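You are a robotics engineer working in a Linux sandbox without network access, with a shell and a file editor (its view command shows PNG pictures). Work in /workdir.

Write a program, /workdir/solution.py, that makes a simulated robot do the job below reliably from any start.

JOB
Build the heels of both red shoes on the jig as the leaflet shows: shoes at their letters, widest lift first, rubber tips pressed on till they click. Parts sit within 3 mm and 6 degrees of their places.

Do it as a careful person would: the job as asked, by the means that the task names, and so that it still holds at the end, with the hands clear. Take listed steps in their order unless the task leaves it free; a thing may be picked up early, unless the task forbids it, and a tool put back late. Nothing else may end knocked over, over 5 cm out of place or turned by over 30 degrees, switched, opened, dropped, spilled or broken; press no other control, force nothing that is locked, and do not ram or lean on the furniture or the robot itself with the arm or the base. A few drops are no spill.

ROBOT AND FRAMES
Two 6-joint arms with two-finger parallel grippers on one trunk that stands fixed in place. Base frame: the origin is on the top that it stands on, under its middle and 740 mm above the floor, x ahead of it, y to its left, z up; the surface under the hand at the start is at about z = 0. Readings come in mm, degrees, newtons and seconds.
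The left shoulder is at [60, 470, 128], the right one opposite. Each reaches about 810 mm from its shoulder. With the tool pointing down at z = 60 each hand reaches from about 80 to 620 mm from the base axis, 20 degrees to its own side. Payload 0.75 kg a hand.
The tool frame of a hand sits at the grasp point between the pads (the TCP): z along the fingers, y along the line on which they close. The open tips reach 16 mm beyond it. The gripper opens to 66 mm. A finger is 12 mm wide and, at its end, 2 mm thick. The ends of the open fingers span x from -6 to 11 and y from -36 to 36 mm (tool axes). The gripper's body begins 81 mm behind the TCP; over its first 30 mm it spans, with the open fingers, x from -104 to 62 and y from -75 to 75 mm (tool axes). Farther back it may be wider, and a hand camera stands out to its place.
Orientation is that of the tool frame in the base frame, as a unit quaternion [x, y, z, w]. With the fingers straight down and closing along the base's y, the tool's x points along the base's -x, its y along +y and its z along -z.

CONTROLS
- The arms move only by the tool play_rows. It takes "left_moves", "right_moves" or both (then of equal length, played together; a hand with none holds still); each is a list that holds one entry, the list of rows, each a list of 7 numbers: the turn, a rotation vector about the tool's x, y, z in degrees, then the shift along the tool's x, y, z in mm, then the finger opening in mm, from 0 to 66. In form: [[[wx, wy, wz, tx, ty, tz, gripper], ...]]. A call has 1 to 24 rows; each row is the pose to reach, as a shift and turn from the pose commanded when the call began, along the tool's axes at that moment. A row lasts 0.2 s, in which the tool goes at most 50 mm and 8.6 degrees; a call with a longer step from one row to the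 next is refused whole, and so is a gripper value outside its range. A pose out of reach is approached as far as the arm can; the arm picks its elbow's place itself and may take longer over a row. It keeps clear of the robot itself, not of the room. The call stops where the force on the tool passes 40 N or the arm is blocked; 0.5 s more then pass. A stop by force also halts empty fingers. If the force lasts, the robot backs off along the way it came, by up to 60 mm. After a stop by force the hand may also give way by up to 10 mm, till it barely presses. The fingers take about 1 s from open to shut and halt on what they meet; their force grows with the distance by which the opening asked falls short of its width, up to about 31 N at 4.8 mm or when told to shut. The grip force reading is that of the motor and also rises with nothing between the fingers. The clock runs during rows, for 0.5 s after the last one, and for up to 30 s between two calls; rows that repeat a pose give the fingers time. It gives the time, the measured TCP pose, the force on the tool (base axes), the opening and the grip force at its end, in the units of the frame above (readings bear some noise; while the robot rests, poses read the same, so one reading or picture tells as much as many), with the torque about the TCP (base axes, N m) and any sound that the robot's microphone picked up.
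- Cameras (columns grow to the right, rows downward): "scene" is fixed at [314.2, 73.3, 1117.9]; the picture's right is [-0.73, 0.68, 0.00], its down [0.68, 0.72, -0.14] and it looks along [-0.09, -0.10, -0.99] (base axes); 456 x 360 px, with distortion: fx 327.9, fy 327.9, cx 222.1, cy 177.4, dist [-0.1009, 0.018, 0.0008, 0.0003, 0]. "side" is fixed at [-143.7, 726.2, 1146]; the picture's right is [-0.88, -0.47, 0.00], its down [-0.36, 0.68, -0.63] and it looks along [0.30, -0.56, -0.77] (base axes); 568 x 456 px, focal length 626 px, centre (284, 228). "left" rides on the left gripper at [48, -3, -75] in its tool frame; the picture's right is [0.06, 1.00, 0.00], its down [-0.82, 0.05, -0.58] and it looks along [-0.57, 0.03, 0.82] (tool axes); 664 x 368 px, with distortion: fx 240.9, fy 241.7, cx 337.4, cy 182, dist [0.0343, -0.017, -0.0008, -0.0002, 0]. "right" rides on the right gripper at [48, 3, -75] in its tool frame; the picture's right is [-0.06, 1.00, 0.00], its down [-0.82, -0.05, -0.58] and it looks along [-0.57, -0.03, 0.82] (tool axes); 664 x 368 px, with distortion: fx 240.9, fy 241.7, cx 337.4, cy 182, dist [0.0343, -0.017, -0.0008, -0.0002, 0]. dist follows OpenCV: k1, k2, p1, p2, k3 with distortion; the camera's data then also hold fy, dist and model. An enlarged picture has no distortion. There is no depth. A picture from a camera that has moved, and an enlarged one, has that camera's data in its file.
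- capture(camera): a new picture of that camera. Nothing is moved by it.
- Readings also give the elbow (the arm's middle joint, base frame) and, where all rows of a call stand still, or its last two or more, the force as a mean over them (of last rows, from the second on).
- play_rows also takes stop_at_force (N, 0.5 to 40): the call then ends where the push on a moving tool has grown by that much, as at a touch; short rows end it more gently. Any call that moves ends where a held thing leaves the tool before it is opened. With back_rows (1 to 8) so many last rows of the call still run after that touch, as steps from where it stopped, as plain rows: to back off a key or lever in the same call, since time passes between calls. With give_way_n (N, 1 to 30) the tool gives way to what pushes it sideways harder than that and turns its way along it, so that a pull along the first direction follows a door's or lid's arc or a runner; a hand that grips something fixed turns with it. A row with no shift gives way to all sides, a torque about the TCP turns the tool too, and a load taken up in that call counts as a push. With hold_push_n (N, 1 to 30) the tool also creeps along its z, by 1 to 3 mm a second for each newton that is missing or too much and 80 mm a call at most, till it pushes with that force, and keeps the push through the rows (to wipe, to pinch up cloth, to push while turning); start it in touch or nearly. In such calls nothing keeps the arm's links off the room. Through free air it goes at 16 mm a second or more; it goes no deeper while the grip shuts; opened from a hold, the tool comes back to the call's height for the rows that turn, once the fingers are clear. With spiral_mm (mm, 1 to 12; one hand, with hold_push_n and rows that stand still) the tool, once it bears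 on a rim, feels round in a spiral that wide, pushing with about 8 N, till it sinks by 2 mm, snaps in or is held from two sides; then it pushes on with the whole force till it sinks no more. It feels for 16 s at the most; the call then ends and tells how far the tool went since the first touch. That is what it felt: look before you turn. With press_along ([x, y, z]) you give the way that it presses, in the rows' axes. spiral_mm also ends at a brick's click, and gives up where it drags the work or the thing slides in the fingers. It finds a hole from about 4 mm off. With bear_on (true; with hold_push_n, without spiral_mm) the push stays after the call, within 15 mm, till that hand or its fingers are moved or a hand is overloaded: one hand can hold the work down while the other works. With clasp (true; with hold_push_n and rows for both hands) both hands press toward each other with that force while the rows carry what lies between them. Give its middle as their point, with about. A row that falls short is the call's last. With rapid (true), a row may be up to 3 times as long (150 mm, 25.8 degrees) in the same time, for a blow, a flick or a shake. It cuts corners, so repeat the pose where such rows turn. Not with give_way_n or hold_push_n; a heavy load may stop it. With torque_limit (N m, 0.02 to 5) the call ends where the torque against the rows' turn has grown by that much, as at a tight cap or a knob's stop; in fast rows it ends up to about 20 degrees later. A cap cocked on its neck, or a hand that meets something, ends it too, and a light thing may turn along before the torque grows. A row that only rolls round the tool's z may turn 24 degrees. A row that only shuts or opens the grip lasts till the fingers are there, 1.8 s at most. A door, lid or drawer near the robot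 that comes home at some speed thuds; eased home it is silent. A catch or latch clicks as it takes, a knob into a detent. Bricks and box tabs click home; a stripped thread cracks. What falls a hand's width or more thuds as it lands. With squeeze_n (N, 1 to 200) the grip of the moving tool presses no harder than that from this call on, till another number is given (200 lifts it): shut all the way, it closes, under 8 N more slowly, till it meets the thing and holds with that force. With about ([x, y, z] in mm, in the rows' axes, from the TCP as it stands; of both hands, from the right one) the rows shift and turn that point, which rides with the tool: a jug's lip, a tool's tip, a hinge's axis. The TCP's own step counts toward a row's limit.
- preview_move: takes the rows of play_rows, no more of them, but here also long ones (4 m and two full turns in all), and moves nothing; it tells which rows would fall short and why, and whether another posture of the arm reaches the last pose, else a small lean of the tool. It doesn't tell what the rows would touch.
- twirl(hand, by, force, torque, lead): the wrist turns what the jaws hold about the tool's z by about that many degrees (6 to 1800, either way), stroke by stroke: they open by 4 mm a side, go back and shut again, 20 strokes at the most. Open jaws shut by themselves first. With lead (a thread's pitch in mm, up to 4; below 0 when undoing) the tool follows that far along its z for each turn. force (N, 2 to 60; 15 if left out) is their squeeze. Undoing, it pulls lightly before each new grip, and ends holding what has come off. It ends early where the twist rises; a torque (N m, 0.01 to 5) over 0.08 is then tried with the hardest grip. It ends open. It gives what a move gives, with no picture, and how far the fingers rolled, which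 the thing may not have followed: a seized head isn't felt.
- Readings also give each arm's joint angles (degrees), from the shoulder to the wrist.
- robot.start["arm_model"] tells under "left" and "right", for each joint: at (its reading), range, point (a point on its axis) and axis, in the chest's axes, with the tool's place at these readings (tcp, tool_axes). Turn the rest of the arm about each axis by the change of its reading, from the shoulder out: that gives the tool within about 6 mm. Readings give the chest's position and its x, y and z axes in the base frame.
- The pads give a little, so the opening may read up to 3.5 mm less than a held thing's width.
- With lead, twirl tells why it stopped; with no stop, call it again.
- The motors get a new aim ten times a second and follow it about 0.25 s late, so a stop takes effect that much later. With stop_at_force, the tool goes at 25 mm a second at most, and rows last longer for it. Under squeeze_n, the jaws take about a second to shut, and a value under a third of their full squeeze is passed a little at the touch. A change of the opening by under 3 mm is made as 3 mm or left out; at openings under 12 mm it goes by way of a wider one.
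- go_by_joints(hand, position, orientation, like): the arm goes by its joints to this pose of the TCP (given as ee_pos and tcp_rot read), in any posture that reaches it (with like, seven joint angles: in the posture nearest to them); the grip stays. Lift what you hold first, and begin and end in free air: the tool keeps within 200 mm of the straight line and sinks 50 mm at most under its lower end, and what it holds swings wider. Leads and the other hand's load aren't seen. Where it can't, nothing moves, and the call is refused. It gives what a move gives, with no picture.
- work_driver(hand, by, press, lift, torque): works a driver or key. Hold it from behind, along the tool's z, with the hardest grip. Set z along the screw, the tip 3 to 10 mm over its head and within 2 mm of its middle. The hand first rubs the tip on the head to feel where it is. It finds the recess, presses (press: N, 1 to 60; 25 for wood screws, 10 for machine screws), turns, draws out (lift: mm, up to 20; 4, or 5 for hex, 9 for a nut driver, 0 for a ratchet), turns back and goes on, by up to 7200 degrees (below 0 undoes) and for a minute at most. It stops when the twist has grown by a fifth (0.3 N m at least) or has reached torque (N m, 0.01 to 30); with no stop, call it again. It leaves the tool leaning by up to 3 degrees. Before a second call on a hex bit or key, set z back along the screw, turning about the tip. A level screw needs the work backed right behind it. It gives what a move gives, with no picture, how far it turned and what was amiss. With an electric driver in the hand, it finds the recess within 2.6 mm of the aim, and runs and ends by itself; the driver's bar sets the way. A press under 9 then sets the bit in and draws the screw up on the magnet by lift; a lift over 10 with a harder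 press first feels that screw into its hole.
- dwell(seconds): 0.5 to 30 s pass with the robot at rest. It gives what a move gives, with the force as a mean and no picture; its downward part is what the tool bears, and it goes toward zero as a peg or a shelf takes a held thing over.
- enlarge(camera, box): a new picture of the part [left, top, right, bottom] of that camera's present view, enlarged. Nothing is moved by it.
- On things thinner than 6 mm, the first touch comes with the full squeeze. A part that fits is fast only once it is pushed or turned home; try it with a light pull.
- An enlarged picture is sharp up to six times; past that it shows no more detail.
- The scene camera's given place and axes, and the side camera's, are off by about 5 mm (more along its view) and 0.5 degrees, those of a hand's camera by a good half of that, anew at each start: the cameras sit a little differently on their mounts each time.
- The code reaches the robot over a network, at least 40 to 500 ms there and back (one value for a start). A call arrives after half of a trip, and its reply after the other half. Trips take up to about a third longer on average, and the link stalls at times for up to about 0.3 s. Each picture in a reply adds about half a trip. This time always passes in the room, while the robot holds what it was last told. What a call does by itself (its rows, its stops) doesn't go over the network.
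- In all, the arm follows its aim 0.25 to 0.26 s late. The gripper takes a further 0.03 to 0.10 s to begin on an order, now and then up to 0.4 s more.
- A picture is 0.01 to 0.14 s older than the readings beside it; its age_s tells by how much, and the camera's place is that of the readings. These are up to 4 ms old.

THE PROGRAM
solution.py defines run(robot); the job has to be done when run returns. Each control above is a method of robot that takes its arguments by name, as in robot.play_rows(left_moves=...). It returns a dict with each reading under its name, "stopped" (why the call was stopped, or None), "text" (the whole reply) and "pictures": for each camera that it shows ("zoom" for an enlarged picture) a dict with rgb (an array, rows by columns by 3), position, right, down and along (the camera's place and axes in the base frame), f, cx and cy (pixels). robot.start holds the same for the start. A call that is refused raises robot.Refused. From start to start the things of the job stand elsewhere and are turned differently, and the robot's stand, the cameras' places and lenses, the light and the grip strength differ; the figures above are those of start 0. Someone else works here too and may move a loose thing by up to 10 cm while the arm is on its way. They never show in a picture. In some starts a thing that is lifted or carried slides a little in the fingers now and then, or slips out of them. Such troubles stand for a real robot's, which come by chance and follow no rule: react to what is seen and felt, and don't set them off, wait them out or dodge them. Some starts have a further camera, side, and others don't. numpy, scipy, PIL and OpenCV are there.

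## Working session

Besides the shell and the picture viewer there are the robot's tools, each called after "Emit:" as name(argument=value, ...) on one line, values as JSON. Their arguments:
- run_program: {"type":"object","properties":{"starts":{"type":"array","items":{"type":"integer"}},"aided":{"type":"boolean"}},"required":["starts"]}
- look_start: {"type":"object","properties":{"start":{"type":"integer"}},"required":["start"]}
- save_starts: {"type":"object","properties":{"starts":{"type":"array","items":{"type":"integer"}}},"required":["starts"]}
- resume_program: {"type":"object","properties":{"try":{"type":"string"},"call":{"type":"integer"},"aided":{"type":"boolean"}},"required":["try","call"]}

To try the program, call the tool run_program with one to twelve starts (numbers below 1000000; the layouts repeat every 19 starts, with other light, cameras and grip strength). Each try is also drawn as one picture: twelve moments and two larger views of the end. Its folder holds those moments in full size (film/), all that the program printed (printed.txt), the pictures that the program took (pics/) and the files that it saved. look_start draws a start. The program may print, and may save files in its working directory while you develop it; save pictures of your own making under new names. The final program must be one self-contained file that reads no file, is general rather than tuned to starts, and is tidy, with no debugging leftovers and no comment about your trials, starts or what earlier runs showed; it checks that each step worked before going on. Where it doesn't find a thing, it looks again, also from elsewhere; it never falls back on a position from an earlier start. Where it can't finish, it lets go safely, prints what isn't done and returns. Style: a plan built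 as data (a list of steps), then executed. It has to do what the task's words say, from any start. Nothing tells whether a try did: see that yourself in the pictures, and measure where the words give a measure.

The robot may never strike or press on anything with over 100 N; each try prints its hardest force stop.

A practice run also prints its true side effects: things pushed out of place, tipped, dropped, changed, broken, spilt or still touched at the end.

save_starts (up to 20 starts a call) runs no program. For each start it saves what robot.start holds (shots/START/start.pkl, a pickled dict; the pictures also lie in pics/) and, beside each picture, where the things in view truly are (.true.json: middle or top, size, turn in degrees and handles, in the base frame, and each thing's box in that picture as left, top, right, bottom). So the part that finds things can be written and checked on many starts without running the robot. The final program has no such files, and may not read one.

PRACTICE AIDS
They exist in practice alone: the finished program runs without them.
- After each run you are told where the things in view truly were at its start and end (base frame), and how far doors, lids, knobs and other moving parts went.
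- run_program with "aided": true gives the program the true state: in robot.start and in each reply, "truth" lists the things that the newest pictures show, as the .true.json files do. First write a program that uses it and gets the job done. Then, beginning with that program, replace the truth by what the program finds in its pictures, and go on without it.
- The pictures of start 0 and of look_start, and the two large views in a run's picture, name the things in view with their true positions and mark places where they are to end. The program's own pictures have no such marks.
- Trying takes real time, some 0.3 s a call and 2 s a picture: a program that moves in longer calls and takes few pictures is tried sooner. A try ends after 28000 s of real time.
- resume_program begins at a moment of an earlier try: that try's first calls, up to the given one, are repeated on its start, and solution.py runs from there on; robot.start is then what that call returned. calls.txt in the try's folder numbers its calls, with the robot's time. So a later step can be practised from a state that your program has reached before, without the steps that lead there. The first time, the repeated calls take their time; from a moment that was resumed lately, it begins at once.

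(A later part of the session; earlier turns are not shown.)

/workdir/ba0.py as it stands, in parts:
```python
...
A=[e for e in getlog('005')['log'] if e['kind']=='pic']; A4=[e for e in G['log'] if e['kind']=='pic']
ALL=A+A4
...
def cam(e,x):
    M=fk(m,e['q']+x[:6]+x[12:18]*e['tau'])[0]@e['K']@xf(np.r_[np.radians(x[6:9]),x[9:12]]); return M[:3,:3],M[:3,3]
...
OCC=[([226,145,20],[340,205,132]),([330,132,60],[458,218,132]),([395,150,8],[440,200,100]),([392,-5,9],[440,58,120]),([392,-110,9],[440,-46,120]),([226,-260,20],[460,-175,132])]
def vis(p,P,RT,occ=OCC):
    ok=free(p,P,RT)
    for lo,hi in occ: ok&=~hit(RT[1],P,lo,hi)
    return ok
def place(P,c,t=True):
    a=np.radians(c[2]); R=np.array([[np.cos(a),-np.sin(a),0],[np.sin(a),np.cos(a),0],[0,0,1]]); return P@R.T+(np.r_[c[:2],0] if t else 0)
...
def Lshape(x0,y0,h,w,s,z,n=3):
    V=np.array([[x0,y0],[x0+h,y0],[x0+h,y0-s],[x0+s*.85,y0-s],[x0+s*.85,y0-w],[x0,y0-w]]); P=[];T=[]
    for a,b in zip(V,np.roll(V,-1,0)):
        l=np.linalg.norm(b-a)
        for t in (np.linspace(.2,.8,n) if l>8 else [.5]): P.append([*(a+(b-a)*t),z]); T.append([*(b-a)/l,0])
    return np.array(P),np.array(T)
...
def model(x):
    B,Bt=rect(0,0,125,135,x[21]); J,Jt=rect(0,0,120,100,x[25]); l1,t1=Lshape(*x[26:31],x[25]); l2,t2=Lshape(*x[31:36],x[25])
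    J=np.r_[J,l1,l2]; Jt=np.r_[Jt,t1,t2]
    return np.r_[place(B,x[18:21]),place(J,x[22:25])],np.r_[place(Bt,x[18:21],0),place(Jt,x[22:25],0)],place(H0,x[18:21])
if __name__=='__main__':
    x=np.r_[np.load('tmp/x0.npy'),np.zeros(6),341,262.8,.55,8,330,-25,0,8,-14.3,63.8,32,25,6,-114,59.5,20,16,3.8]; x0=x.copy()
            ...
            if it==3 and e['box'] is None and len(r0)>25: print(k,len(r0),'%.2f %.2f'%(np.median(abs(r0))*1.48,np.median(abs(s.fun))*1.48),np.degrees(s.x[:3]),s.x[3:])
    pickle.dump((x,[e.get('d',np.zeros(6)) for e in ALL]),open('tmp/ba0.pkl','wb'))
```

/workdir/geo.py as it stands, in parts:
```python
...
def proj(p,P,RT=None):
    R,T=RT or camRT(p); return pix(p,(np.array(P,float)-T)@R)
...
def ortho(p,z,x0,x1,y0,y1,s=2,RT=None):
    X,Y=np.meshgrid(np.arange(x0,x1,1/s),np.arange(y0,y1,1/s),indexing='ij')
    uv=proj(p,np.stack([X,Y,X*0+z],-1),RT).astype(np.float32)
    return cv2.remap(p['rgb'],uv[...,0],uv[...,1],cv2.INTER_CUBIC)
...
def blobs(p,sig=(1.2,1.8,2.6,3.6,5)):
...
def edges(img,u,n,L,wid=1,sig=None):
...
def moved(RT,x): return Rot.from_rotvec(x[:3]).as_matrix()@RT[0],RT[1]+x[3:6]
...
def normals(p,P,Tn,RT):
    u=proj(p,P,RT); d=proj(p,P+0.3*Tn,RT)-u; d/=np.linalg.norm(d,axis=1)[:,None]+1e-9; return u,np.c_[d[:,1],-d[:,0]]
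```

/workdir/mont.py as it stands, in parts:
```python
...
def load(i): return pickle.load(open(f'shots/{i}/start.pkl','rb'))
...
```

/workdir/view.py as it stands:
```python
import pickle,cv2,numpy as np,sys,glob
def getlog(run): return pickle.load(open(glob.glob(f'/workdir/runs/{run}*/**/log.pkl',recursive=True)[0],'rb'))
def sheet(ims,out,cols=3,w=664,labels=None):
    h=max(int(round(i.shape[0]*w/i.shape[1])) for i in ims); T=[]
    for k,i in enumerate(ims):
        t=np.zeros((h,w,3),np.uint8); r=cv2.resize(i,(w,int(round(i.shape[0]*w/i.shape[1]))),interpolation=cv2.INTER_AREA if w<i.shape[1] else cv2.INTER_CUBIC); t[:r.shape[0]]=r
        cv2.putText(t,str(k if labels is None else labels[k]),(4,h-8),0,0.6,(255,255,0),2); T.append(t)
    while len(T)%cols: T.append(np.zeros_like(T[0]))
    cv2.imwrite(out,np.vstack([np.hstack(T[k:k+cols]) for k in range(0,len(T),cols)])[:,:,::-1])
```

```bash
cd /workdir; cat > ba1.py <<'E'
from ba0 import *
x,ds=pickle.load(open('tmp/ba0.pkl','rb'))
U=[]
for e,d in zip(ALL,ds):
    if e['tag']: continue
    e['RT']=moved(cam(e,x),d); U.append(e)
    e['B']=blobs(e['pic'],sig=(1.2,1.8,2.6,3.6)) if e['box'] is None else np.zeros((0,4))
# per-view free pose with scene parameters; a view = one arm pose (plain + zooms)
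views=[]
for e in U:
    if e['box'] is None: views.append([e])
    else: views[-1].append(e)
def one(e,RT,P,H):
    r=[np.zeros(0)]; z=max(1,e['pic']['f']/241/1.5)
    if e['o']: i,u,n=e['o']; r.append(((proj(e['pic'],P[i],RT)-u)*n).sum(1)/z)
    if e['h']: r.append((proj(e['pic'],H[e['h'][0]],RT)-e['h'][1]).ravel()*1.5)
    return np.concatenate(r)
P,Tn,H=model(x)
for e in U:
    p=e['pic']; RT=e['RT']; z=p['f']/241; ok=np.nonzero(vis(p,P,RT))[0]; e['o']=None; Lr=2
    if len(ok):
        u,n=normals(p,P[ok],Tn[ok],RT); t,g=edges(e['img'],u,n,int(Lr*z+.5)); k=g>0.08; e['o']=(ok[k],(u+n*t[:,None])[k],n[k])
    e['h']=None
    if len(e['B']):
        ok=vis(p,H,RT); D=np.linalg.norm(proj(p,H,RT)[:,None]-e['B'][None,:,:2],axis=2); ok&=D.min(1)<Lr; e['h']=(np.nonzero(ok)[0],e['B'][D.argmin(1)[ok],:2])
def cam2(e,x,d):
    M=fk(m,e['q']+x[:6]+x[12:18]*e['tau']+d)[0]@e['K']@xf(np.r_[np.radians(x[6:9]),x[9:12]]); return M[:3,:3],M[:3,3]+x[36:39]
def solve(sd,sg,x0,its=6):
    global x
    D=np.zeros((len(views),6)); n=len(x)
    for it in range(its):
        N=n+D.size; Hs=np.diag(np.r_[1/sg**2,np.tile(1/sd**2,len(views))]); g=-Hs@np.r_[x-x0,D.ravel()]; cost=0; rs=[]
        M0=model(x); Ms=[model(x+1e-3*np.eye(n)[k]) if 18<=k<36 else M0 for k in range(n)]
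        for v,V in enumerate(views):
            def f(x,d,M): RT=cam2(V[0],x,d); return np.concatenate([one(e,RT,M[0],M[2]) for e in V])
            r=f(x,D[v],M0)
            if not len(r): continue
            J=np.array([(f(x+1e-3*np.eye(n)[k],D[v],Ms[k])-r)/1e-3 for k in range(n)]); J=np.r_[J,J[:6]].T
            w=1/(1+(r/(0.5 if it>1 else 2))**2)/0.3**2; I=np.r_[np.arange(n),n+6*v+np.arange(6)]
            Hs[np.ix_(I,I)]+=J.T@(J*w[:,None]); g[I]-=J.T@(w*r); rs.append(r)
        s=np.linalg.solve(Hs,g); x=x+s[:n]; D+=s[n:].reshape(-1,6)
    Cv=np.sqrt(np.diag(np.linalg.inv(Hs))); print(x,'\n',Cv[:n],np.median(abs(np.concatenate(rs)))*1.48); return D,Cv[n:].reshape(-1,6)
if __name__=='__main__':
    x=np.r_[x,0,0,0]; x0=x.copy(); x0[:18]=0; x0[18:25]=[341,262.8,.55,8,330,-25,0]
    sg=np.r_[[5]*6,[.5]*3,[3]*3,1e-3,1,1,1,1,1e-3,.3,.3,.3,2,.1,.1,.02,2,[2]*10,[5]*3]
    D,S=solve(np.array([.2,.2,.2,.4,.4,.4]),sg,x0)
    for v,V in enumerate(views):
        e=V[0]; F,Ax,Pj=fk(m,e['q']); t=np.array([a@(np.cross(F[:3,3]-p,e['left_contact_force'])/1000+e['left_torque']) for a,p in zip(Ax,Pj)])
        print(v,D[v],S[v].round(1),t,e['tau'][1:5])
    pickle.dump((x,{ALL.index(e) if 0 else [i for i,a in enumerate(ALL) if a is e][0]:cam2(V[0],x,D[v]) for v,V in enumerate(views) for e in V}),open('tmp/ba1.pkl','wb'))
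E
time python3 ba1.py
```

```text
[  -1.43   -0.55    1.28    4.46   -0.25   -1.66    0.27   -0.13   -0.12    2.12    1.5    -0.35    0.      0.     -0.4     0.39    0.38    0.    341.09  262.46    0.41
    7.64  329.99  -24.96    0.      8.99  -15.68   62.56   32.37   23.62    5.74 -114.58   58.87   21.34   15.47    3.82   -0.63    2.61   -1.1 ] 
 [0.06 0.14 0.38 0.07 0.12 0.5  0.07 0.29 0.4  0.48 0.37 0.44 0.   0.02 0.12 0.3  0.35 0.   0.14 0.1  0.02 0.05 0.1  0.09 0.02 0.08 0.06 0.05 0.09 0.08 0.05 0.04 0.04
 0.07 0.08 0.04 0.43 0.45 0.76] 0.21255353613438813
0 [-0.1  -0.1   0.19  0.08 -0.14  0.11] [0.1 0.1 0.1 0.1 0.1 0.1] [ 0.46  0.27  1.82 -0.16  1.38 -0.03] [ 6.79  3.24 -0.24 -0.3 ]
1 [-0.12 -0.1   0.06  0.18  0.08 -0.06] [0.1 0.1 0.1 0.1 0.1 0.1] [-0.32  0.13 -1.55 -0.04 -1.14 -0.01] [ 5.35  3.54 -0.09 -0.1 ]
2 [ 0.11  0.01  0.12 -0.18 -0.12  0.18] [0.1 0.1 0.1 0.1 0.1 0.1] [-0.3  -0.28 -1.87  0.04 -1.13  0.06] [ 4.7   3.54 -0.07 -0.1 ]
3 [-0.24  0.13  0.05  0.08 -0.1  -0.16] [0.1 0.1 0.1 0.1 0.1 0.1] [-0.03  1.    1.07 -0.02  0.02 -0.07] [ 4.26  3.67  0.02 -0.  ]
4 [ 0.01  0.1  -0.14 -0.05  0.17 -0.02] [0.1 0.1 0.1 0.1 0.1 0.2] [ 0.23 -0.29 -1.73  0.18 -0.91  0.05] [2.94 3.52 0.02 0.01]
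5 [ 0.01 -0.02  0.19 -0.14  0.01  0.03] [0.1 0.1 0.1 0.1 0.1 0.2] [0.23 0.42 1.58 0.05 0.79 0.01] [ 4.81  3.42 -0.05 -0.11]
6 [-0.07  0.02 -0.15 -0.02  0.36 -0.31] [0.1 0.1 0.1 0.1 0.1 0.2] [-0.13 -0.04 -1.4   0.11 -0.85  0.09] [ 4.6   3.21 -0.03 -0.13]
7 [ 0.13 -0.    0.18 -0.23  0.03 -0.  ] [0.1 0.1 0.1 0.2 0.2 0.2] [0.09 0.33 1.69 0.09 0.95 0.06] [ 5.92  3.33 -0.03 -0.13]
8 [-0.06  0.13  0.13 -0.01 -0.02  0.01] [0.1 0.1 0.1 0.2 0.1 0.2] [ 0.1   0.55  1.85 -0.07  1.04 -0.08] [ 6.16  3.53 -0.04 -0.12]
9 [ 0.86 -0.03  0.11 -0.28 -0.29  1.13] [0.1 0.1 0.1 0.1 0.1 0.1] [-0.36 -0.32 -1.76  0.15 -1.01  0.03] [ 3.46  3.33 -0.27 -0.06]
10 [-0.13  0.06  0.01 -0.17  0.11 -0.04] [0.1 0.1 0.2 0.2 0.2 0.1] [-0.07 -0.64 -0.98  0.46 -0.08  0.03] [ 4.22  2.15 -0.41 -0.51]
11 [ 0.09  0.01  0.14  0.27 -0.11 -0.06] [0.1 0.1 0.1 0.1 0.1 0.1] [ 0.15  0.62  1.06  0.06  0.23 -0.06] [3.54 3.44 0.01 0.01]
12 [-0.2   0.1   0.04  0.07 -0.16 -0.21] [0.1 0.1 0.1 0.1 0.1 0.1] [-0.49  0.57  1.97 -0.06  0.9  -0.07] [ 4.33  3.55  0.2  -0.12]
13 [-0.08  0.02 -0.   -0.05 -0.02 -0.12] [0.1 0.1 0.1 0.1 0.1 0.1] [-0.16 -0.1  -1.35 -0.29 -0.8  -0.08] [2.81 3.66 0.03 0.01]
14 [ 0.18 -0.2  -0.04  0.32  0.22 -0.05] [0.1 0.1 0.1 0.2 0.2 0.2] [-0.28 -0.36 -1.29 -0.24 -0.54 -0.03] [0.88 3.91 0.06 0.44]
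15 [ 0.21 -0.04 -0.31 -0.09  0.   -0.12] [0.1 0.1 0.1 0.1 0.1 0.1] [-0.58  0.3   1.62  0.15  0.8  -0.07] [ 3.62  3.19  0.41 -0.14]
16 [-0.18 -0.15  0.01  0.05 -0.05 -0.23] [0.1 0.1 0.1 0.1 0.1 0.1] [-0.25  0.61  1.9  -0.02  0.96  0.07] [ 5.12  3.64  0.05 -0.01]
17 [ 0.23 -0.15 -0.09 -0.2   0.04 -0.23] [0.1 0.1 0.1 0.2 0.2 0.2] [-1.03  0.69  2.33  0.14  1.3  -0.07] [ 6.83  3.19  0.34 -0.32]
18 [-0.11 -0.1   0.07  0.17 -0.02 -0.05] [0.1 0.1 0.2 0.2 0.2 0.1] [-0.35  0.91  2.36 -0.05  1.55 -0.06] [ 7.5   3.51  0.13 -0.13]
19 [-0.16  0.2  -0.28  0.16  0.24  0.07] [0.1 0.1 0.1 0.1 0.1 0.1] [ 0.7  -0.11 -1.68  0.34 -1.35  0.09] [ 7.05  3.78 -0.07  0.1 ]
20 [-0.12 -0.01 -0.1   0.21  0.06 -0.01] [0.1 0.1 0.1 0.1 0.1 0.1] [ 0.2  -0.38 -1.21  0.12 -0.87  0.06] [ 6.95  3.67  0.04 -0.  ]
21 [ 0.28 -0.19 -0.22  0.05  0.08 -0.03] [0.1 0.1 0.1 0.2 0.1 0.1] [ 0.5  -0.83 -0.87 -0.11 -0.2  -0.03] [ 6.62  3.24  0.47 -0.15]
22 [ 0.2   0.05 -0.09 -0.42  0.06  0.18] [0.  0.1 0.1 0.1 0.1 0.1] [-0.04  0.19  2.    0.04  1.34  0.04] [ 6.73  3.47  0.04 -0.  ]
23 [-0.12  0.03 -0.07  0.13 -0.02 -0.03] [0.1 0.1 0.1 0.1 0.1 0.1] [-0.84  0.5   2.09 -0.35  1.5  -0.07] [ 7.02  3.67  0.04 -0.  ]
24 [ 0.03  0.09 -0.02 -0.1  -0.03  0.45] [0.1 0.1 0.2 0.1 0.1 0.1] [0.65 1.78 2.92 0.2  2.14 0.04] [ 8.13  3.58 -0.02 -0.04]
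25 [-0.24 -0.05  0.19  0.18 -0.25 -0.1 ] [0.1 0.1 0.2 0.2 0.1 0.1] [ 0.37 -0.29 -2.09  0.12 -1.91  0.08] [ 7.7   3.66  0.03 -0.  ]
26 [-0.18  0.13  0.12 -0.05 -0.21 -0.13] [0.1 0.1 0.1 0.1 0.1 0.1] [ 0.34 -0.07 -1.7   0.19 -1.1  -0.08] [3.4  3.69 0.02 0.02]
27 [-0.24  0.05  0.16 -0.02 -0.22 -0.27] [0.1 0.1 0.1 0.1 0.1 0.1] [-0.31  0.02 -1.57 -0.28 -1.09 -0.09] [ 3.05  3.65  0.   -0.01]
28 [-0.01  0.05 -0.06 -0.13  0.06  0.02] [0.1 0.1 0.1 0.1 0.1 0.1] [-0.25 -0.39 -1.26 -0.17 -0.46  0.01] [ 3.    3.64  0.   -0.01]
29 [-0.04  0.03 -0.13 -0.02  0.2  -0.07] [0.1 0.1 0.1 0.1 0.1 0.1] [ 0.17 -0.11 -0.87  0.24 -0.45  0.09] [ 2.83  3.49  0.   -0.01]
30 [ 0.02 -0.05  0.03  0.01  0.19 -0.05] [0.1 0.1 0.1 0.1 0.1 0.2] [-0.32  0.27  1.7  -0.1   1.01  0.08] [ 3.91  3.3   0.   -0.02]
31 [-0.02  0.11  0.05 -0.21 -0.06  0.01] [0.1 0.1 0.1 0.1 0.1 0.1] [ 0.13  0.24  1.75 -0.12  0.77  0.1 ] [ 4.34  3.26 -0.13 -0.35]
32 [ 0.05  0.11  0.04 -0.11  0.06  0.05] [0.1 0.1 0.1 0.1 0.2 0.1] [ 0.12  0.22  1.46 -0.18  0.82 -0.01] [ 6.38  3.17 -0.16 -0.48]
33 [-0.17  0.18 -0.06  0.    0.1  -0.08] [0.1 0.1 0.1 0.1 0.1 0.1] [-0.47 -0.1  -1.57 -0.28 -0.93  0.1 ] [ 3.96  3.63  0.   -0.02]
34 [-0.03 -0.01  0.12 -0.14  0.06  0.19] [0.1 0.1 0.1 0.2 0.1 0.2] [-0.07 -0.62 -0.91  0.21 -0.18  0.09] [ 3.75  3.41 -0.26  0.02]
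35 [-0.12  0.04  0.21  0.01  0.06 -0.17] [0.1 0.1 0.1 0.2 0.2 0.2] [-0.1  -0.68 -0.93  0.37 -0.1   0.04] [ 3.85  2.79 -0.46 -0.31]
36 [ 0.07 -0.22  0.31  0.21 -0.06 -0.01] [0.1 0.1 0.1 0.2 0.2 0.2] [-0.79 -0.02 -1.33  0.14 -0.82 -0.09] [ 2.66  2.75 -0.45 -0.31]
37 [ 0.18  0.71 -0.34  0.16  0.18  0.25] [0.1 0.1 0.1 0.2 0.1 0.1] [ 0.81  0.4   1.5  -0.38  0.65 -0.06] [ 4.93  2.89 -0.48 -0.29]
38 [-0.03  0.14  0.03 -0.1  -0.07 -0.06] [0.1 0.1 0.1 0.1 0.1 0.1] [-0.32  0.45  2.31 -0.24  1.14 -0.05] [ 3.57  3.66 -0.   -0.01]
39 [-0.06 -0.02  0.14 -0.03 -0.06  0.07] [0.1 0.1 0.1 0.1 0.1 0.1] [ 0.61  0.53  1.9  -0.19  1.22 -0.04] [ 6.92  3.24 -0.29 -0.35]
40 [-0.07 -0.02 -0.    0.12  0.07 -0.16] [0.1 0.1 0.1 0.1 0.1 0.1] [-0.03 -0.14 -1.8  -0.05 -1.18 -0.05] [ 4.89  3.64  0.01 -0.01]
41 [-0.02 -0.08 -0.07 -0.01  0.09 -0.09] [0.1 0.1 0.1 0.1 0.1 0.1] [-0.   -0.08 -1.89 -0.07 -1.23 -0.06] [ 4.78  3.57  0.02 -0.01]
42 [ 0.14 -0.12 -0.02  0.06 -0.17 -0.13] [0.1 0.1 0.1 0.1 0.1 0.1] [ 0.53 -0.23 -1.92 -0.11 -1.04 -0.03] [ 3.79  3.51  0.29 -0.  ]
43 [ 0.53 -0.55 -0.1  -0.14 -0.12  0.11] [0.1 0.1 0.1 0.2 0.1 0.2] [ 0.21 -0.44 -0.52 -0.19  0.05 -0.06] [ 3.99  2.76  0.44 -0.3 ]
44 [-0.05 -0.04  0.02 -0.29 -0.16  0.03] [0.1 0.1 0.1 0.1 0.1 0.1] [0.1  0.65 1.76 0.13 0.72 0.09] [ 3.86  3.61  0.03 -0.01]
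45 [-0.08 -0.13  0.07  0.14  0.02 -0.05] [0.1 0.1 0.1 0.1 0.1 0.1] [-0.15  0.85  2.31 -0.1   1.52 -0.05] [ 7.06  3.66  0.02 -0.02]
46 [-0.01  0.02 -0.09  0.03  0.    0.32] [0.1 0.1 0.1 0.1 0.1 0.1] [ 0.41  1.42  2.67 -0.04  1.96  0.09] [ 7.95  3.54 -0.1  -0.09]
47 [-0.05 -0.01 -0.2   0.23  0.17 -0.05] [0.1 0.1 0.1 0.1 0.1 0.1] [ 0.05 -0.92 -2.68 -0.03 -1.73 -0.08] [ 7.31  3.62  0.02 -0.02]
48 [ 0.13  0.05 -0.13 -0.07  0.06  0.14] [0.1 0.1 0.1 0.1 0.1 0.1] [ 0.51 -0.1  -1.92  0.29 -1.42  0.09] [ 7.1   3.48  0.02 -0.02]
49 [ 0.16 -0.21 -0.28  0.27  0.   -0.29] [0.1 0.1 0.1 0.2 0.1 0.1] [ 0.04 -0.43 -0.61 -0.12 -0.27 -0.04] [ 6.83  3.25  0.46 -0.15]
50 [-0.07 -0.03  0.04 -0.1  -0.13  0.09] [0.1 0.1 0.1 0.1 0.1 0.1] [-0.04  0.61  2.25 -0.04  1.63  0.04] [ 7.19  3.67  0.03 -0.01]
51 [-0.03  0.03  0.04 -0.01 -0.02  0.25] [0.1 0.1 0.2 0.1 0.1 0.1] [-0.46  1.32  2.78 -0.15  1.87  0.06] [ 7.64  3.66  0.02 -0.01]
52 [-0.31 -0.03  0.1   0.32 -0.06 -0.08] [0.1 0.1 0.1 0.2 0.2 0.1] [ 0.81 -0.51 -2.32  0.38 -1.69  0.02] [ 6.97  3.79 -0.07  0.11]
53 [-0.1   0.05  0.04 -0.09 -0.13 -0.14] [0.1 0.1 0.1 0.1 0.1 0.1] [ 0.39 -0.6  -1.99  0.11 -1.11 -0.1 ] [4.84 3.67 0.02 0.  ]
real	0m16.489s
user	0m14.819s
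sys	0m1.924s
```

```bash
cd /workdir; cat > t3.py <<'E'
import ba1; from ba1 import *
xx,_=pickle.load(open('tmp/ba1.pkl','rb')); ba1.x=xx; x0=xx.copy(); x0[:18]=0; x0[18:25]=[341,262.8,.55,8,330,-25,0]; x0[36:]=0
sg=np.r_[[5]*6,[.5]*3,[3]*3,1e-3,1,1,1,1,1e-3,.3,.3,.3,2,.1,.1,.02,2,[2]*10,[5]*3]
D,S=solve(np.array([.2,.2,.2,.3,.3,.3]),sg,x0,4)
Q=np.array([V[0]['q'] for V in views]); dQ=np.diff(Q,axis=0,prepend=Q[:1]); ok=np.ones(len(Q),bool); ok[[0,27,9,37,43]]=0
for j in range(6):
    s=np.clip(dQ[ok,j]/0.7,-1,1); a=np.polyfit(s,D[ok,j],1); print(j,a,D[ok,j].std().round(3),(D[ok,j]-np.polyval(a,s)).std().round(3))
E
python3 t3.py | tail -6
cat > t4.py <<'E'
from ba0 import *
x,RT=pickle.load(open('tmp/ba1.pkl','rb'))
out=[]
for k,c in ((10,(0,12)),(8,(-85,12)),(16,(85,12)),(12,(0,94)),(14,(85,94))):
    c=place(np.array([[*c,0.]]),x[18:21])[0]; im=ortho(A[k]['pic'],23 if k!=14 else 23.3,c[0]-35,c[0]+35,c[1]-35,c[1]+35,8,RT[k]).copy()
    for t in range(0,560,80):
        cv2.line(im,(t+40,0),(t+40,560),(0,160,255),1); cv2.line(im,(0,t+40),(560,t+40),(0,160,255),1)
    out.append(im)
im=ortho(ALL[64+18]['pic'],9,210,360,-125,75,4,RT[64+18]); out.append(cv2.resize(im,(560,420)))
sheet(out,'tmp/a.png',w=560)
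E
python3 t4.py
```

```text
0 [ 0.01 -0.02] 0.133 0.132
1 [-0.01 -0.  ] 0.098 0.098
2 [-0.02  0.  ] 0.132 0.131
3 [-0.04  0.  ] 0.154 0.149
4 [-0.04  0.01] 0.115 0.109
5 [-0.06 -0.03] 0.136 0.125
```

View /workdir/tmp/a.png

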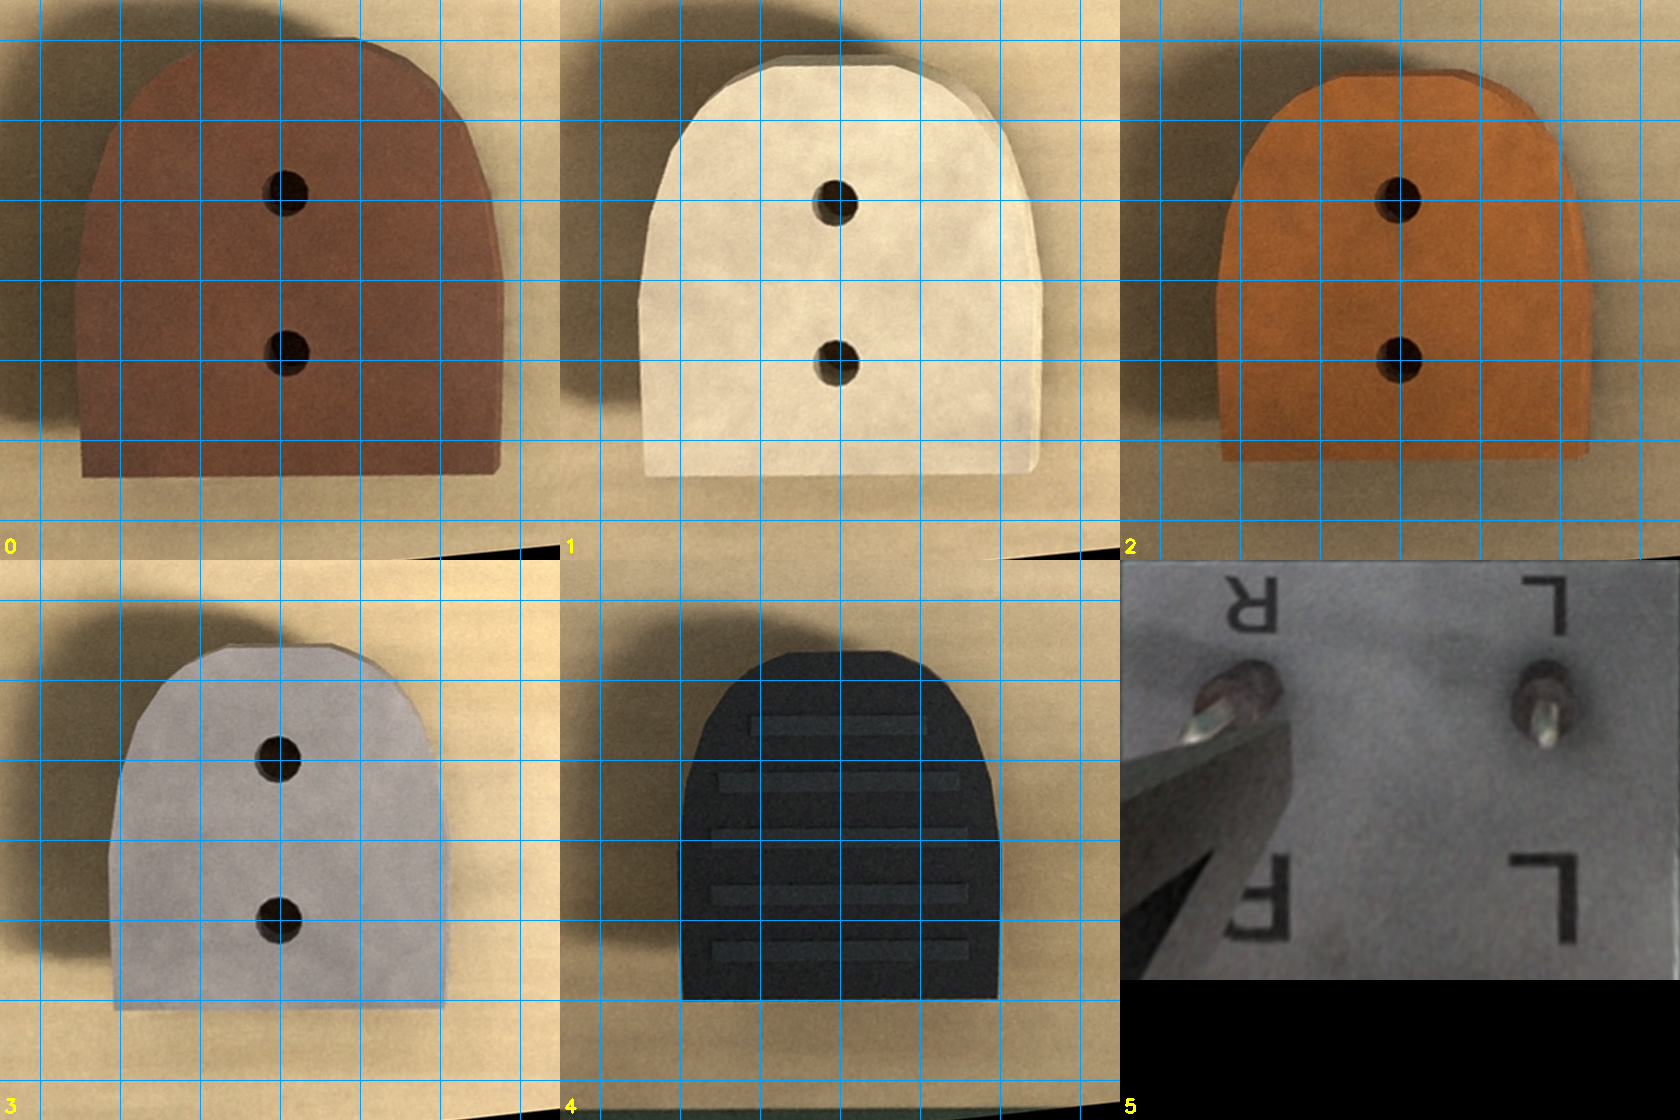

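```bash
cd /workdir
cat > t5.py <<'E'
from ba0 import *
x,RT=pickle.load(open('tmp/ba1.pkl','rb'))
def plane(k,o,a,b,na,nb,s):
    U,V=np.meshgrid(np.arange(0,na,1/s),np.arange(0,nb,1/s)); P=np.array(o)+U[...,None]*np.array(a)+V[...,None]*np.array(b)
    uv=proj(ALL[k]['pic'],P,RT[k]).astype(np.float32); im=cv2.remap(ALL[k]['pic']['rgb'],uv[...,0],uv[...,1],cv2.INTER_CUBIC); o2=im.copy()
    for t in range(0,max(na,nb),10):
        cv2.line(o2,(t*s,0),(t*s,nb*s),(0,200,255),1); cv2.line(o2,(0,t*s),(na*s,t*s),(0,200,255),1)
    return cv2.addWeighted(im,.6,o2,.4,0)
if __name__=='__main__':
    out=[plane(21,[220,200,140],[1,0,0],[0,0,-1],250,140,4),plane(18,[220,175.3,140],[1,0,0],[0,0,-1],250,140,4),plane(1,[220,245,128],[1,0,0],[0,-1,0],250,140,4),plane(1,[220,245,96],[1,0,0],[0,-1,0],250,140,4)]
    sheet(out,'tmp/a.png',cols=2,w=1000)
E
python3 t5.py
```

```text
(no output)
```

View /workdir/tmp/a.png

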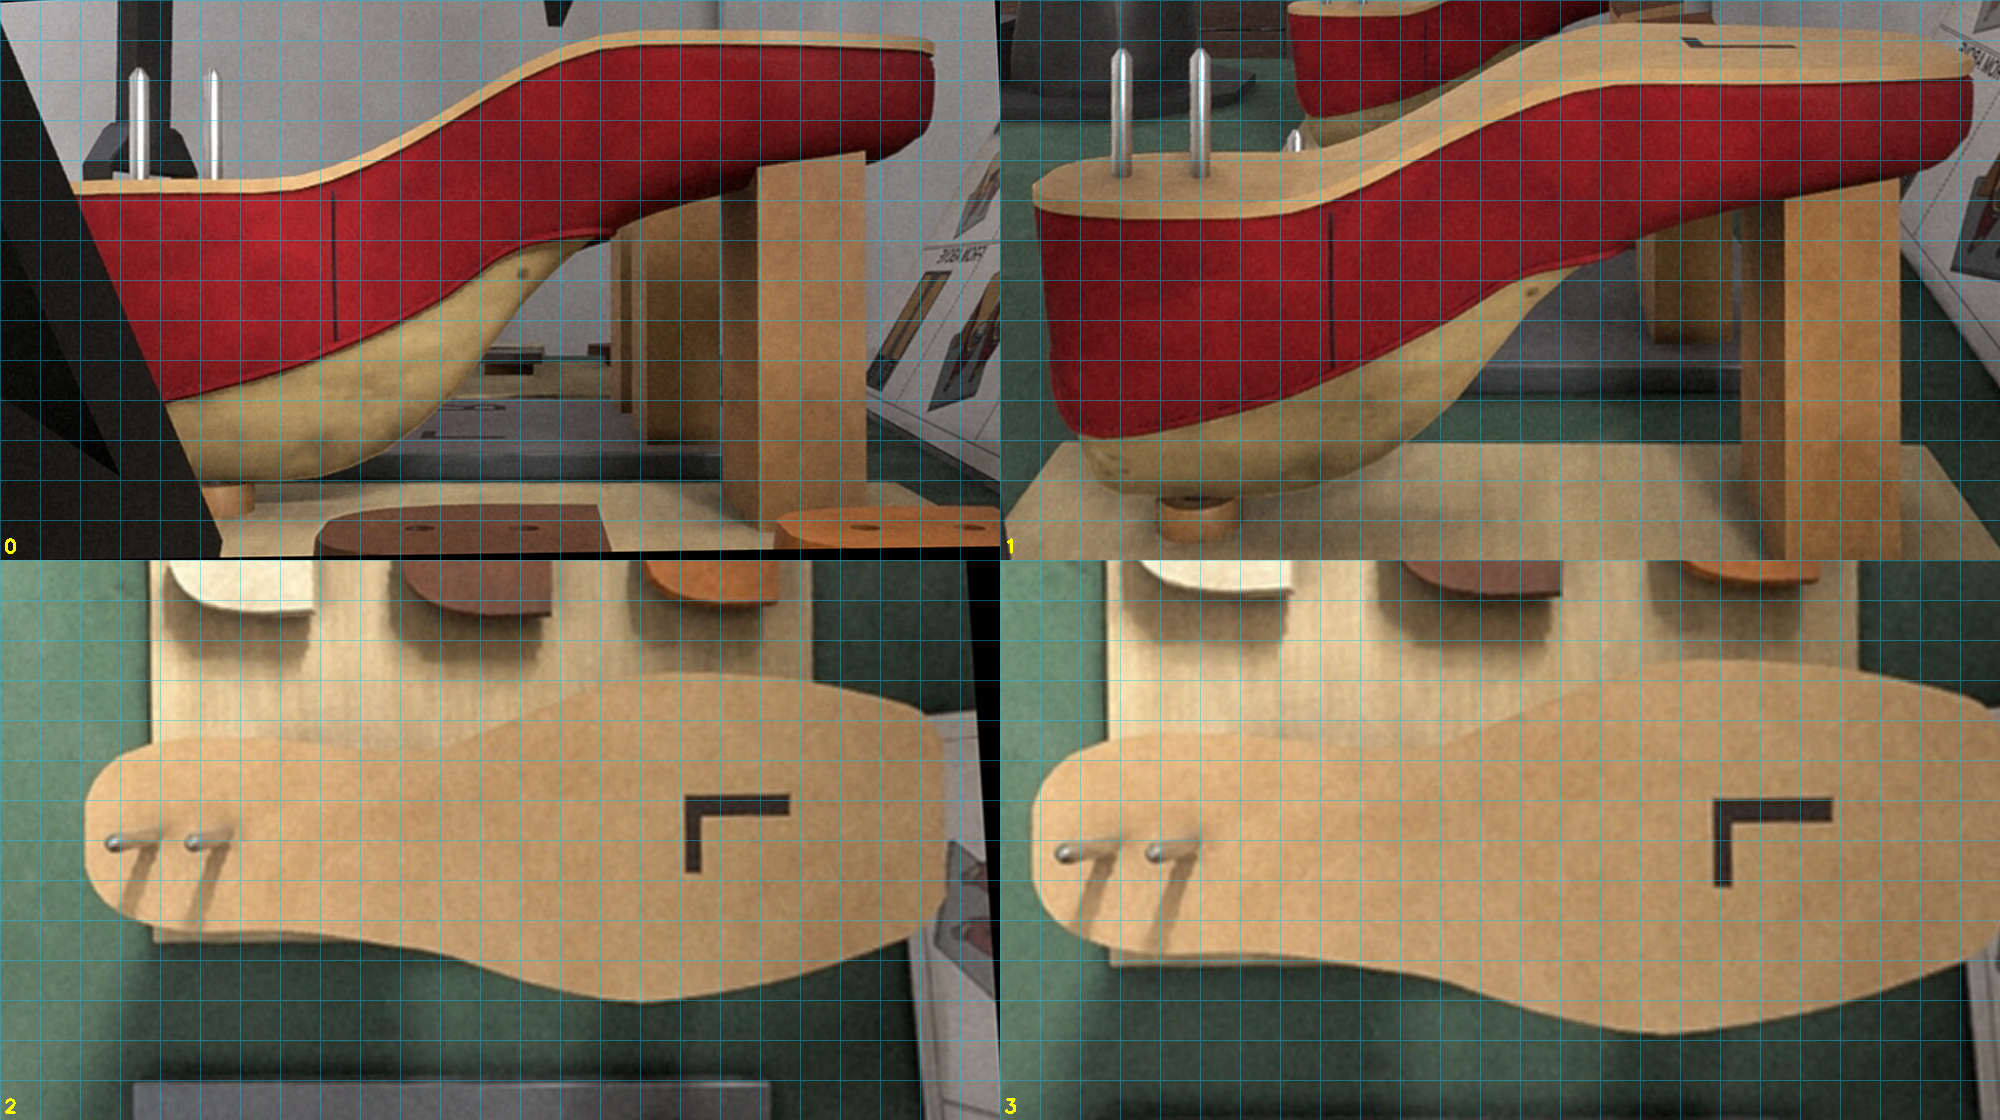

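```bash
cd /workdir; cat > fitsole.py <<'E'
from ba0 import *
x,RT=pickle.load(open('tmp/ba1.pkl','rb'))
O=[260.2,175.1,0.41]; Z0=95.5
XS=np.array([-31.7,-29.5,-26,-21,-14,-6,2,12,22,32,42,52,62,72,82,92,102,112,122,132,144,156,168,180,188,194.3])
yl=np.interp(XS,[-31.7,-29.5,-26,-21,-14,-6,10,30,50,62,80,95,110,130,150,170,186,194.3],[9,14,19,23,26,27,27,25,24,26,32,38,41,42,40,37,33,20])
yr=-np.interp(XS,[-31.7,-29.5,-26,-21,-14,-6,10,30,50,62,80,95,112,122,140,160,180,194.3],[9,14,19,23,26,27,27,27,28,29,33,37,40,40,37,32,26,16])
zz=np.interp(XS,[-32,35,50,70,90,105,118,150,195],[0,0,4,14,25,32,34.5,34.5,33])
n=len(XS); v=np.r_[yl,yr,zz,3.3,0,0,393-260.2,11,26,19,4.6]; v0=v.copy()
def sole(v):
    xs=XS.copy(); xs[0]+=v[3*n+1]; xs[-1]+=v[3*n+2]
    V=np.r_[np.c_[xs,v[n:2*n],v[2*n:3*n]],np.c_[xs,v[:n],v[2*n:3*n]][::-1]]; W=np.roll(V,-1,0)
    P=np.concatenate([V+(W-V)*t for t in(.17,.5,.83)]); T=np.tile((W-V)/np.linalg.norm(W-V,axis=1)[:,None],(3,1))
    l,lt=Lshape(*v[3*n+3:],0); l[:,2]=np.interp(l[:,0],XS,v[2*n:3*n]); 
    return place(np.r_[P,l]+[0,0,Z0],O),place(np.r_[T,lt],O,0),len(P)
def pts(v,e,rt,low=None):
    P,T,k=sole(v); N=np.c_[T[:,1],-T[:,0],0*T[:,0]]
    if low is None: low=(((rt[1]-P)*N).sum(1)>0)&(np.arange(len(P))<k)
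    return P-np.c_[0*P[:,:2],low*v[3*n]],T,low
U=[(k,e) for k,e in enumerate(ALL) if k in RT and RT[k][1][2]>140]
dz={k:np.zeros(6) for k,e in U}
for it,Lr in enumerate((6,4,3,2,2,1.5)):
    H=np.zeros((len(v),)*2); g=np.zeros(len(v)); rs=[]
    for k,e in U:
        p=e['pic']; z=p['f']/241; rt=moved(RT[k],dz[k]); P,T,low=pts(v,e,rt); ok=vis(p,P,rt,OCC[3:])
        d=rt[1]-P; sl=np.interp(P[:,0]-260,[35,50,105,118],[0,.5,.5,0]); ok&=(d[:,2]-sl*d[:,0])/np.linalg.norm(d,axis=1)>0.25
        if ok.sum()<10: continue
        u,nn=normals(p,P[ok],T[ok],rt); t,gr=edges(e['img'],u,nn,int(Lr*z+.9),sig=Lr*z*.8); u2=u+nn*t[:,None]
        f=lambda v,rt=rt:((proj(p,pts(v,e,rt,low)[0][ok],rt)-u2)*nn).sum(1)/max(1,z/1.5)
        r=f(v); w=(gr>.06)/(1+(r/(Lr/4))**2)/.3**2
        J=np.array([(f(v+1e-2*np.eye(len(v))[i])-r)/1e-2 for i in range(len(v))]).T
        Jc=np.array([(f(v,moved(rt,1e-4*np.eye(6)[i]))-r)/1e-4 for i in range(6)]).T
        Pc=np.diag(1/np.r_[[.0015]*3,[.4]*3]**2); Hc=Jc.T@(Jc*w[:,None])+Pc; B=J.T@(Jc*w[:,None]); gc=Jc.T@(w*r)+Pc@dz[k]
        H+=J.T@(J*w[:,None])-B@np.linalg.solve(Hc,B.T); g-=J.T@(w*r)-B@np.linalg.solve(Hc,gc); rs.append(r[gr>.06])
        if it>1: dz[k]=dz[k]-np.linalg.solve(Hc,gc)
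    H+=np.eye(len(v))/9; g-=(v-v0)/9; v=v+np.linalg.solve(H,g); print(np.median(abs(np.concatenate(rs)))*1.48)
print(np.c_[XS,v[:n],v[n:2*n],v[2*n:3*n]].round(1).T.tolist()); print(v[3*n:])
out=[]
for k in (1,3,26,28,37,39):
    e=ALL[k]; rt=moved(RT[k],dz[k]); im=e['pic']['rgb'].copy()
    for u in proj(e['pic'],pts(v,e,rt)[0],rt): cv2.circle(im,tuple(np.int32(u*16)),14,(0,0,255),-1,cv2.LINE_AA,4)
    for u in proj(e['pic'],place(np.array([[s*10,0,Z0+h] for s in(-1,1) for h in(0,32.5)]),O),rt): cv2.circle(im,tuple(np.int32(u*16)),14,(255,0,255),-1,cv2.LINE_AA,4)
    out.append(im)
sheet(out,'tmp/a.png',cols=2,w=900)
pickle.dump((v,{k:moved(RT[k],dz[k]) for k in dz}),open('tmp/sole.pkl','wb'))
E
time python3 fitsole.py
```

```text
2.3528932884633944
0.7551641959403285
0.4852556626405686
0.20975359979959107
0.1652007656180691
0.1455629661497284
[[-31.7, -29.5, -26.0, -21.0, -14.0, -6.0, 2.0, 12.0, 22.0, 32.0, 42.0, 52.0, 62.0, 72.0, 82.0, 92.0, 102.0, 112.0, 122.0, 132.0, 144.0, 156.0, 168.0, 180.0, 188.0, 194.3], [7.7, 13.9, 18.2, 21.7, 24.2, 26.1, 26.7, 26.4, 25.8, 24.5, 23.4, 22.4, 21.9, 23.8, 30.9, 34.3, 34.3, 38.2, 40.3, 40.6, 40.0, 39.0, 36.8, 34.0, 31.3, 23.0], [-10.4, -16.5, -20.9, -24.3, -26.8, -28.7, -29.3, -29.0, -28.9, -29.5, -30.5, -31.5, -31.9, -33.0, -35.5, -37.8, -39.3, -41.0, -41.4, -40.2, -38.2, -35.6, -32.1, -28.2, -24.4, -16.1], [0.4, 0.5, 0.5, 0.5, 0.5, 0.4, 0.4, 0.5, 0.4, 0.8, 3.2, 7.1, 12.1, 17.6, 23.1, 28.1, 31.8, 34.0, 34.4, 34.5, 34.4, 34.5, 34.4, 34.1, 34.6, 34.3]]
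[  3.37  -0.33   0.79 130.85   9.47  25.71  18.77   4.53]
real	0m19.189s
user	0m32.546s
sys	0m1.365s
```

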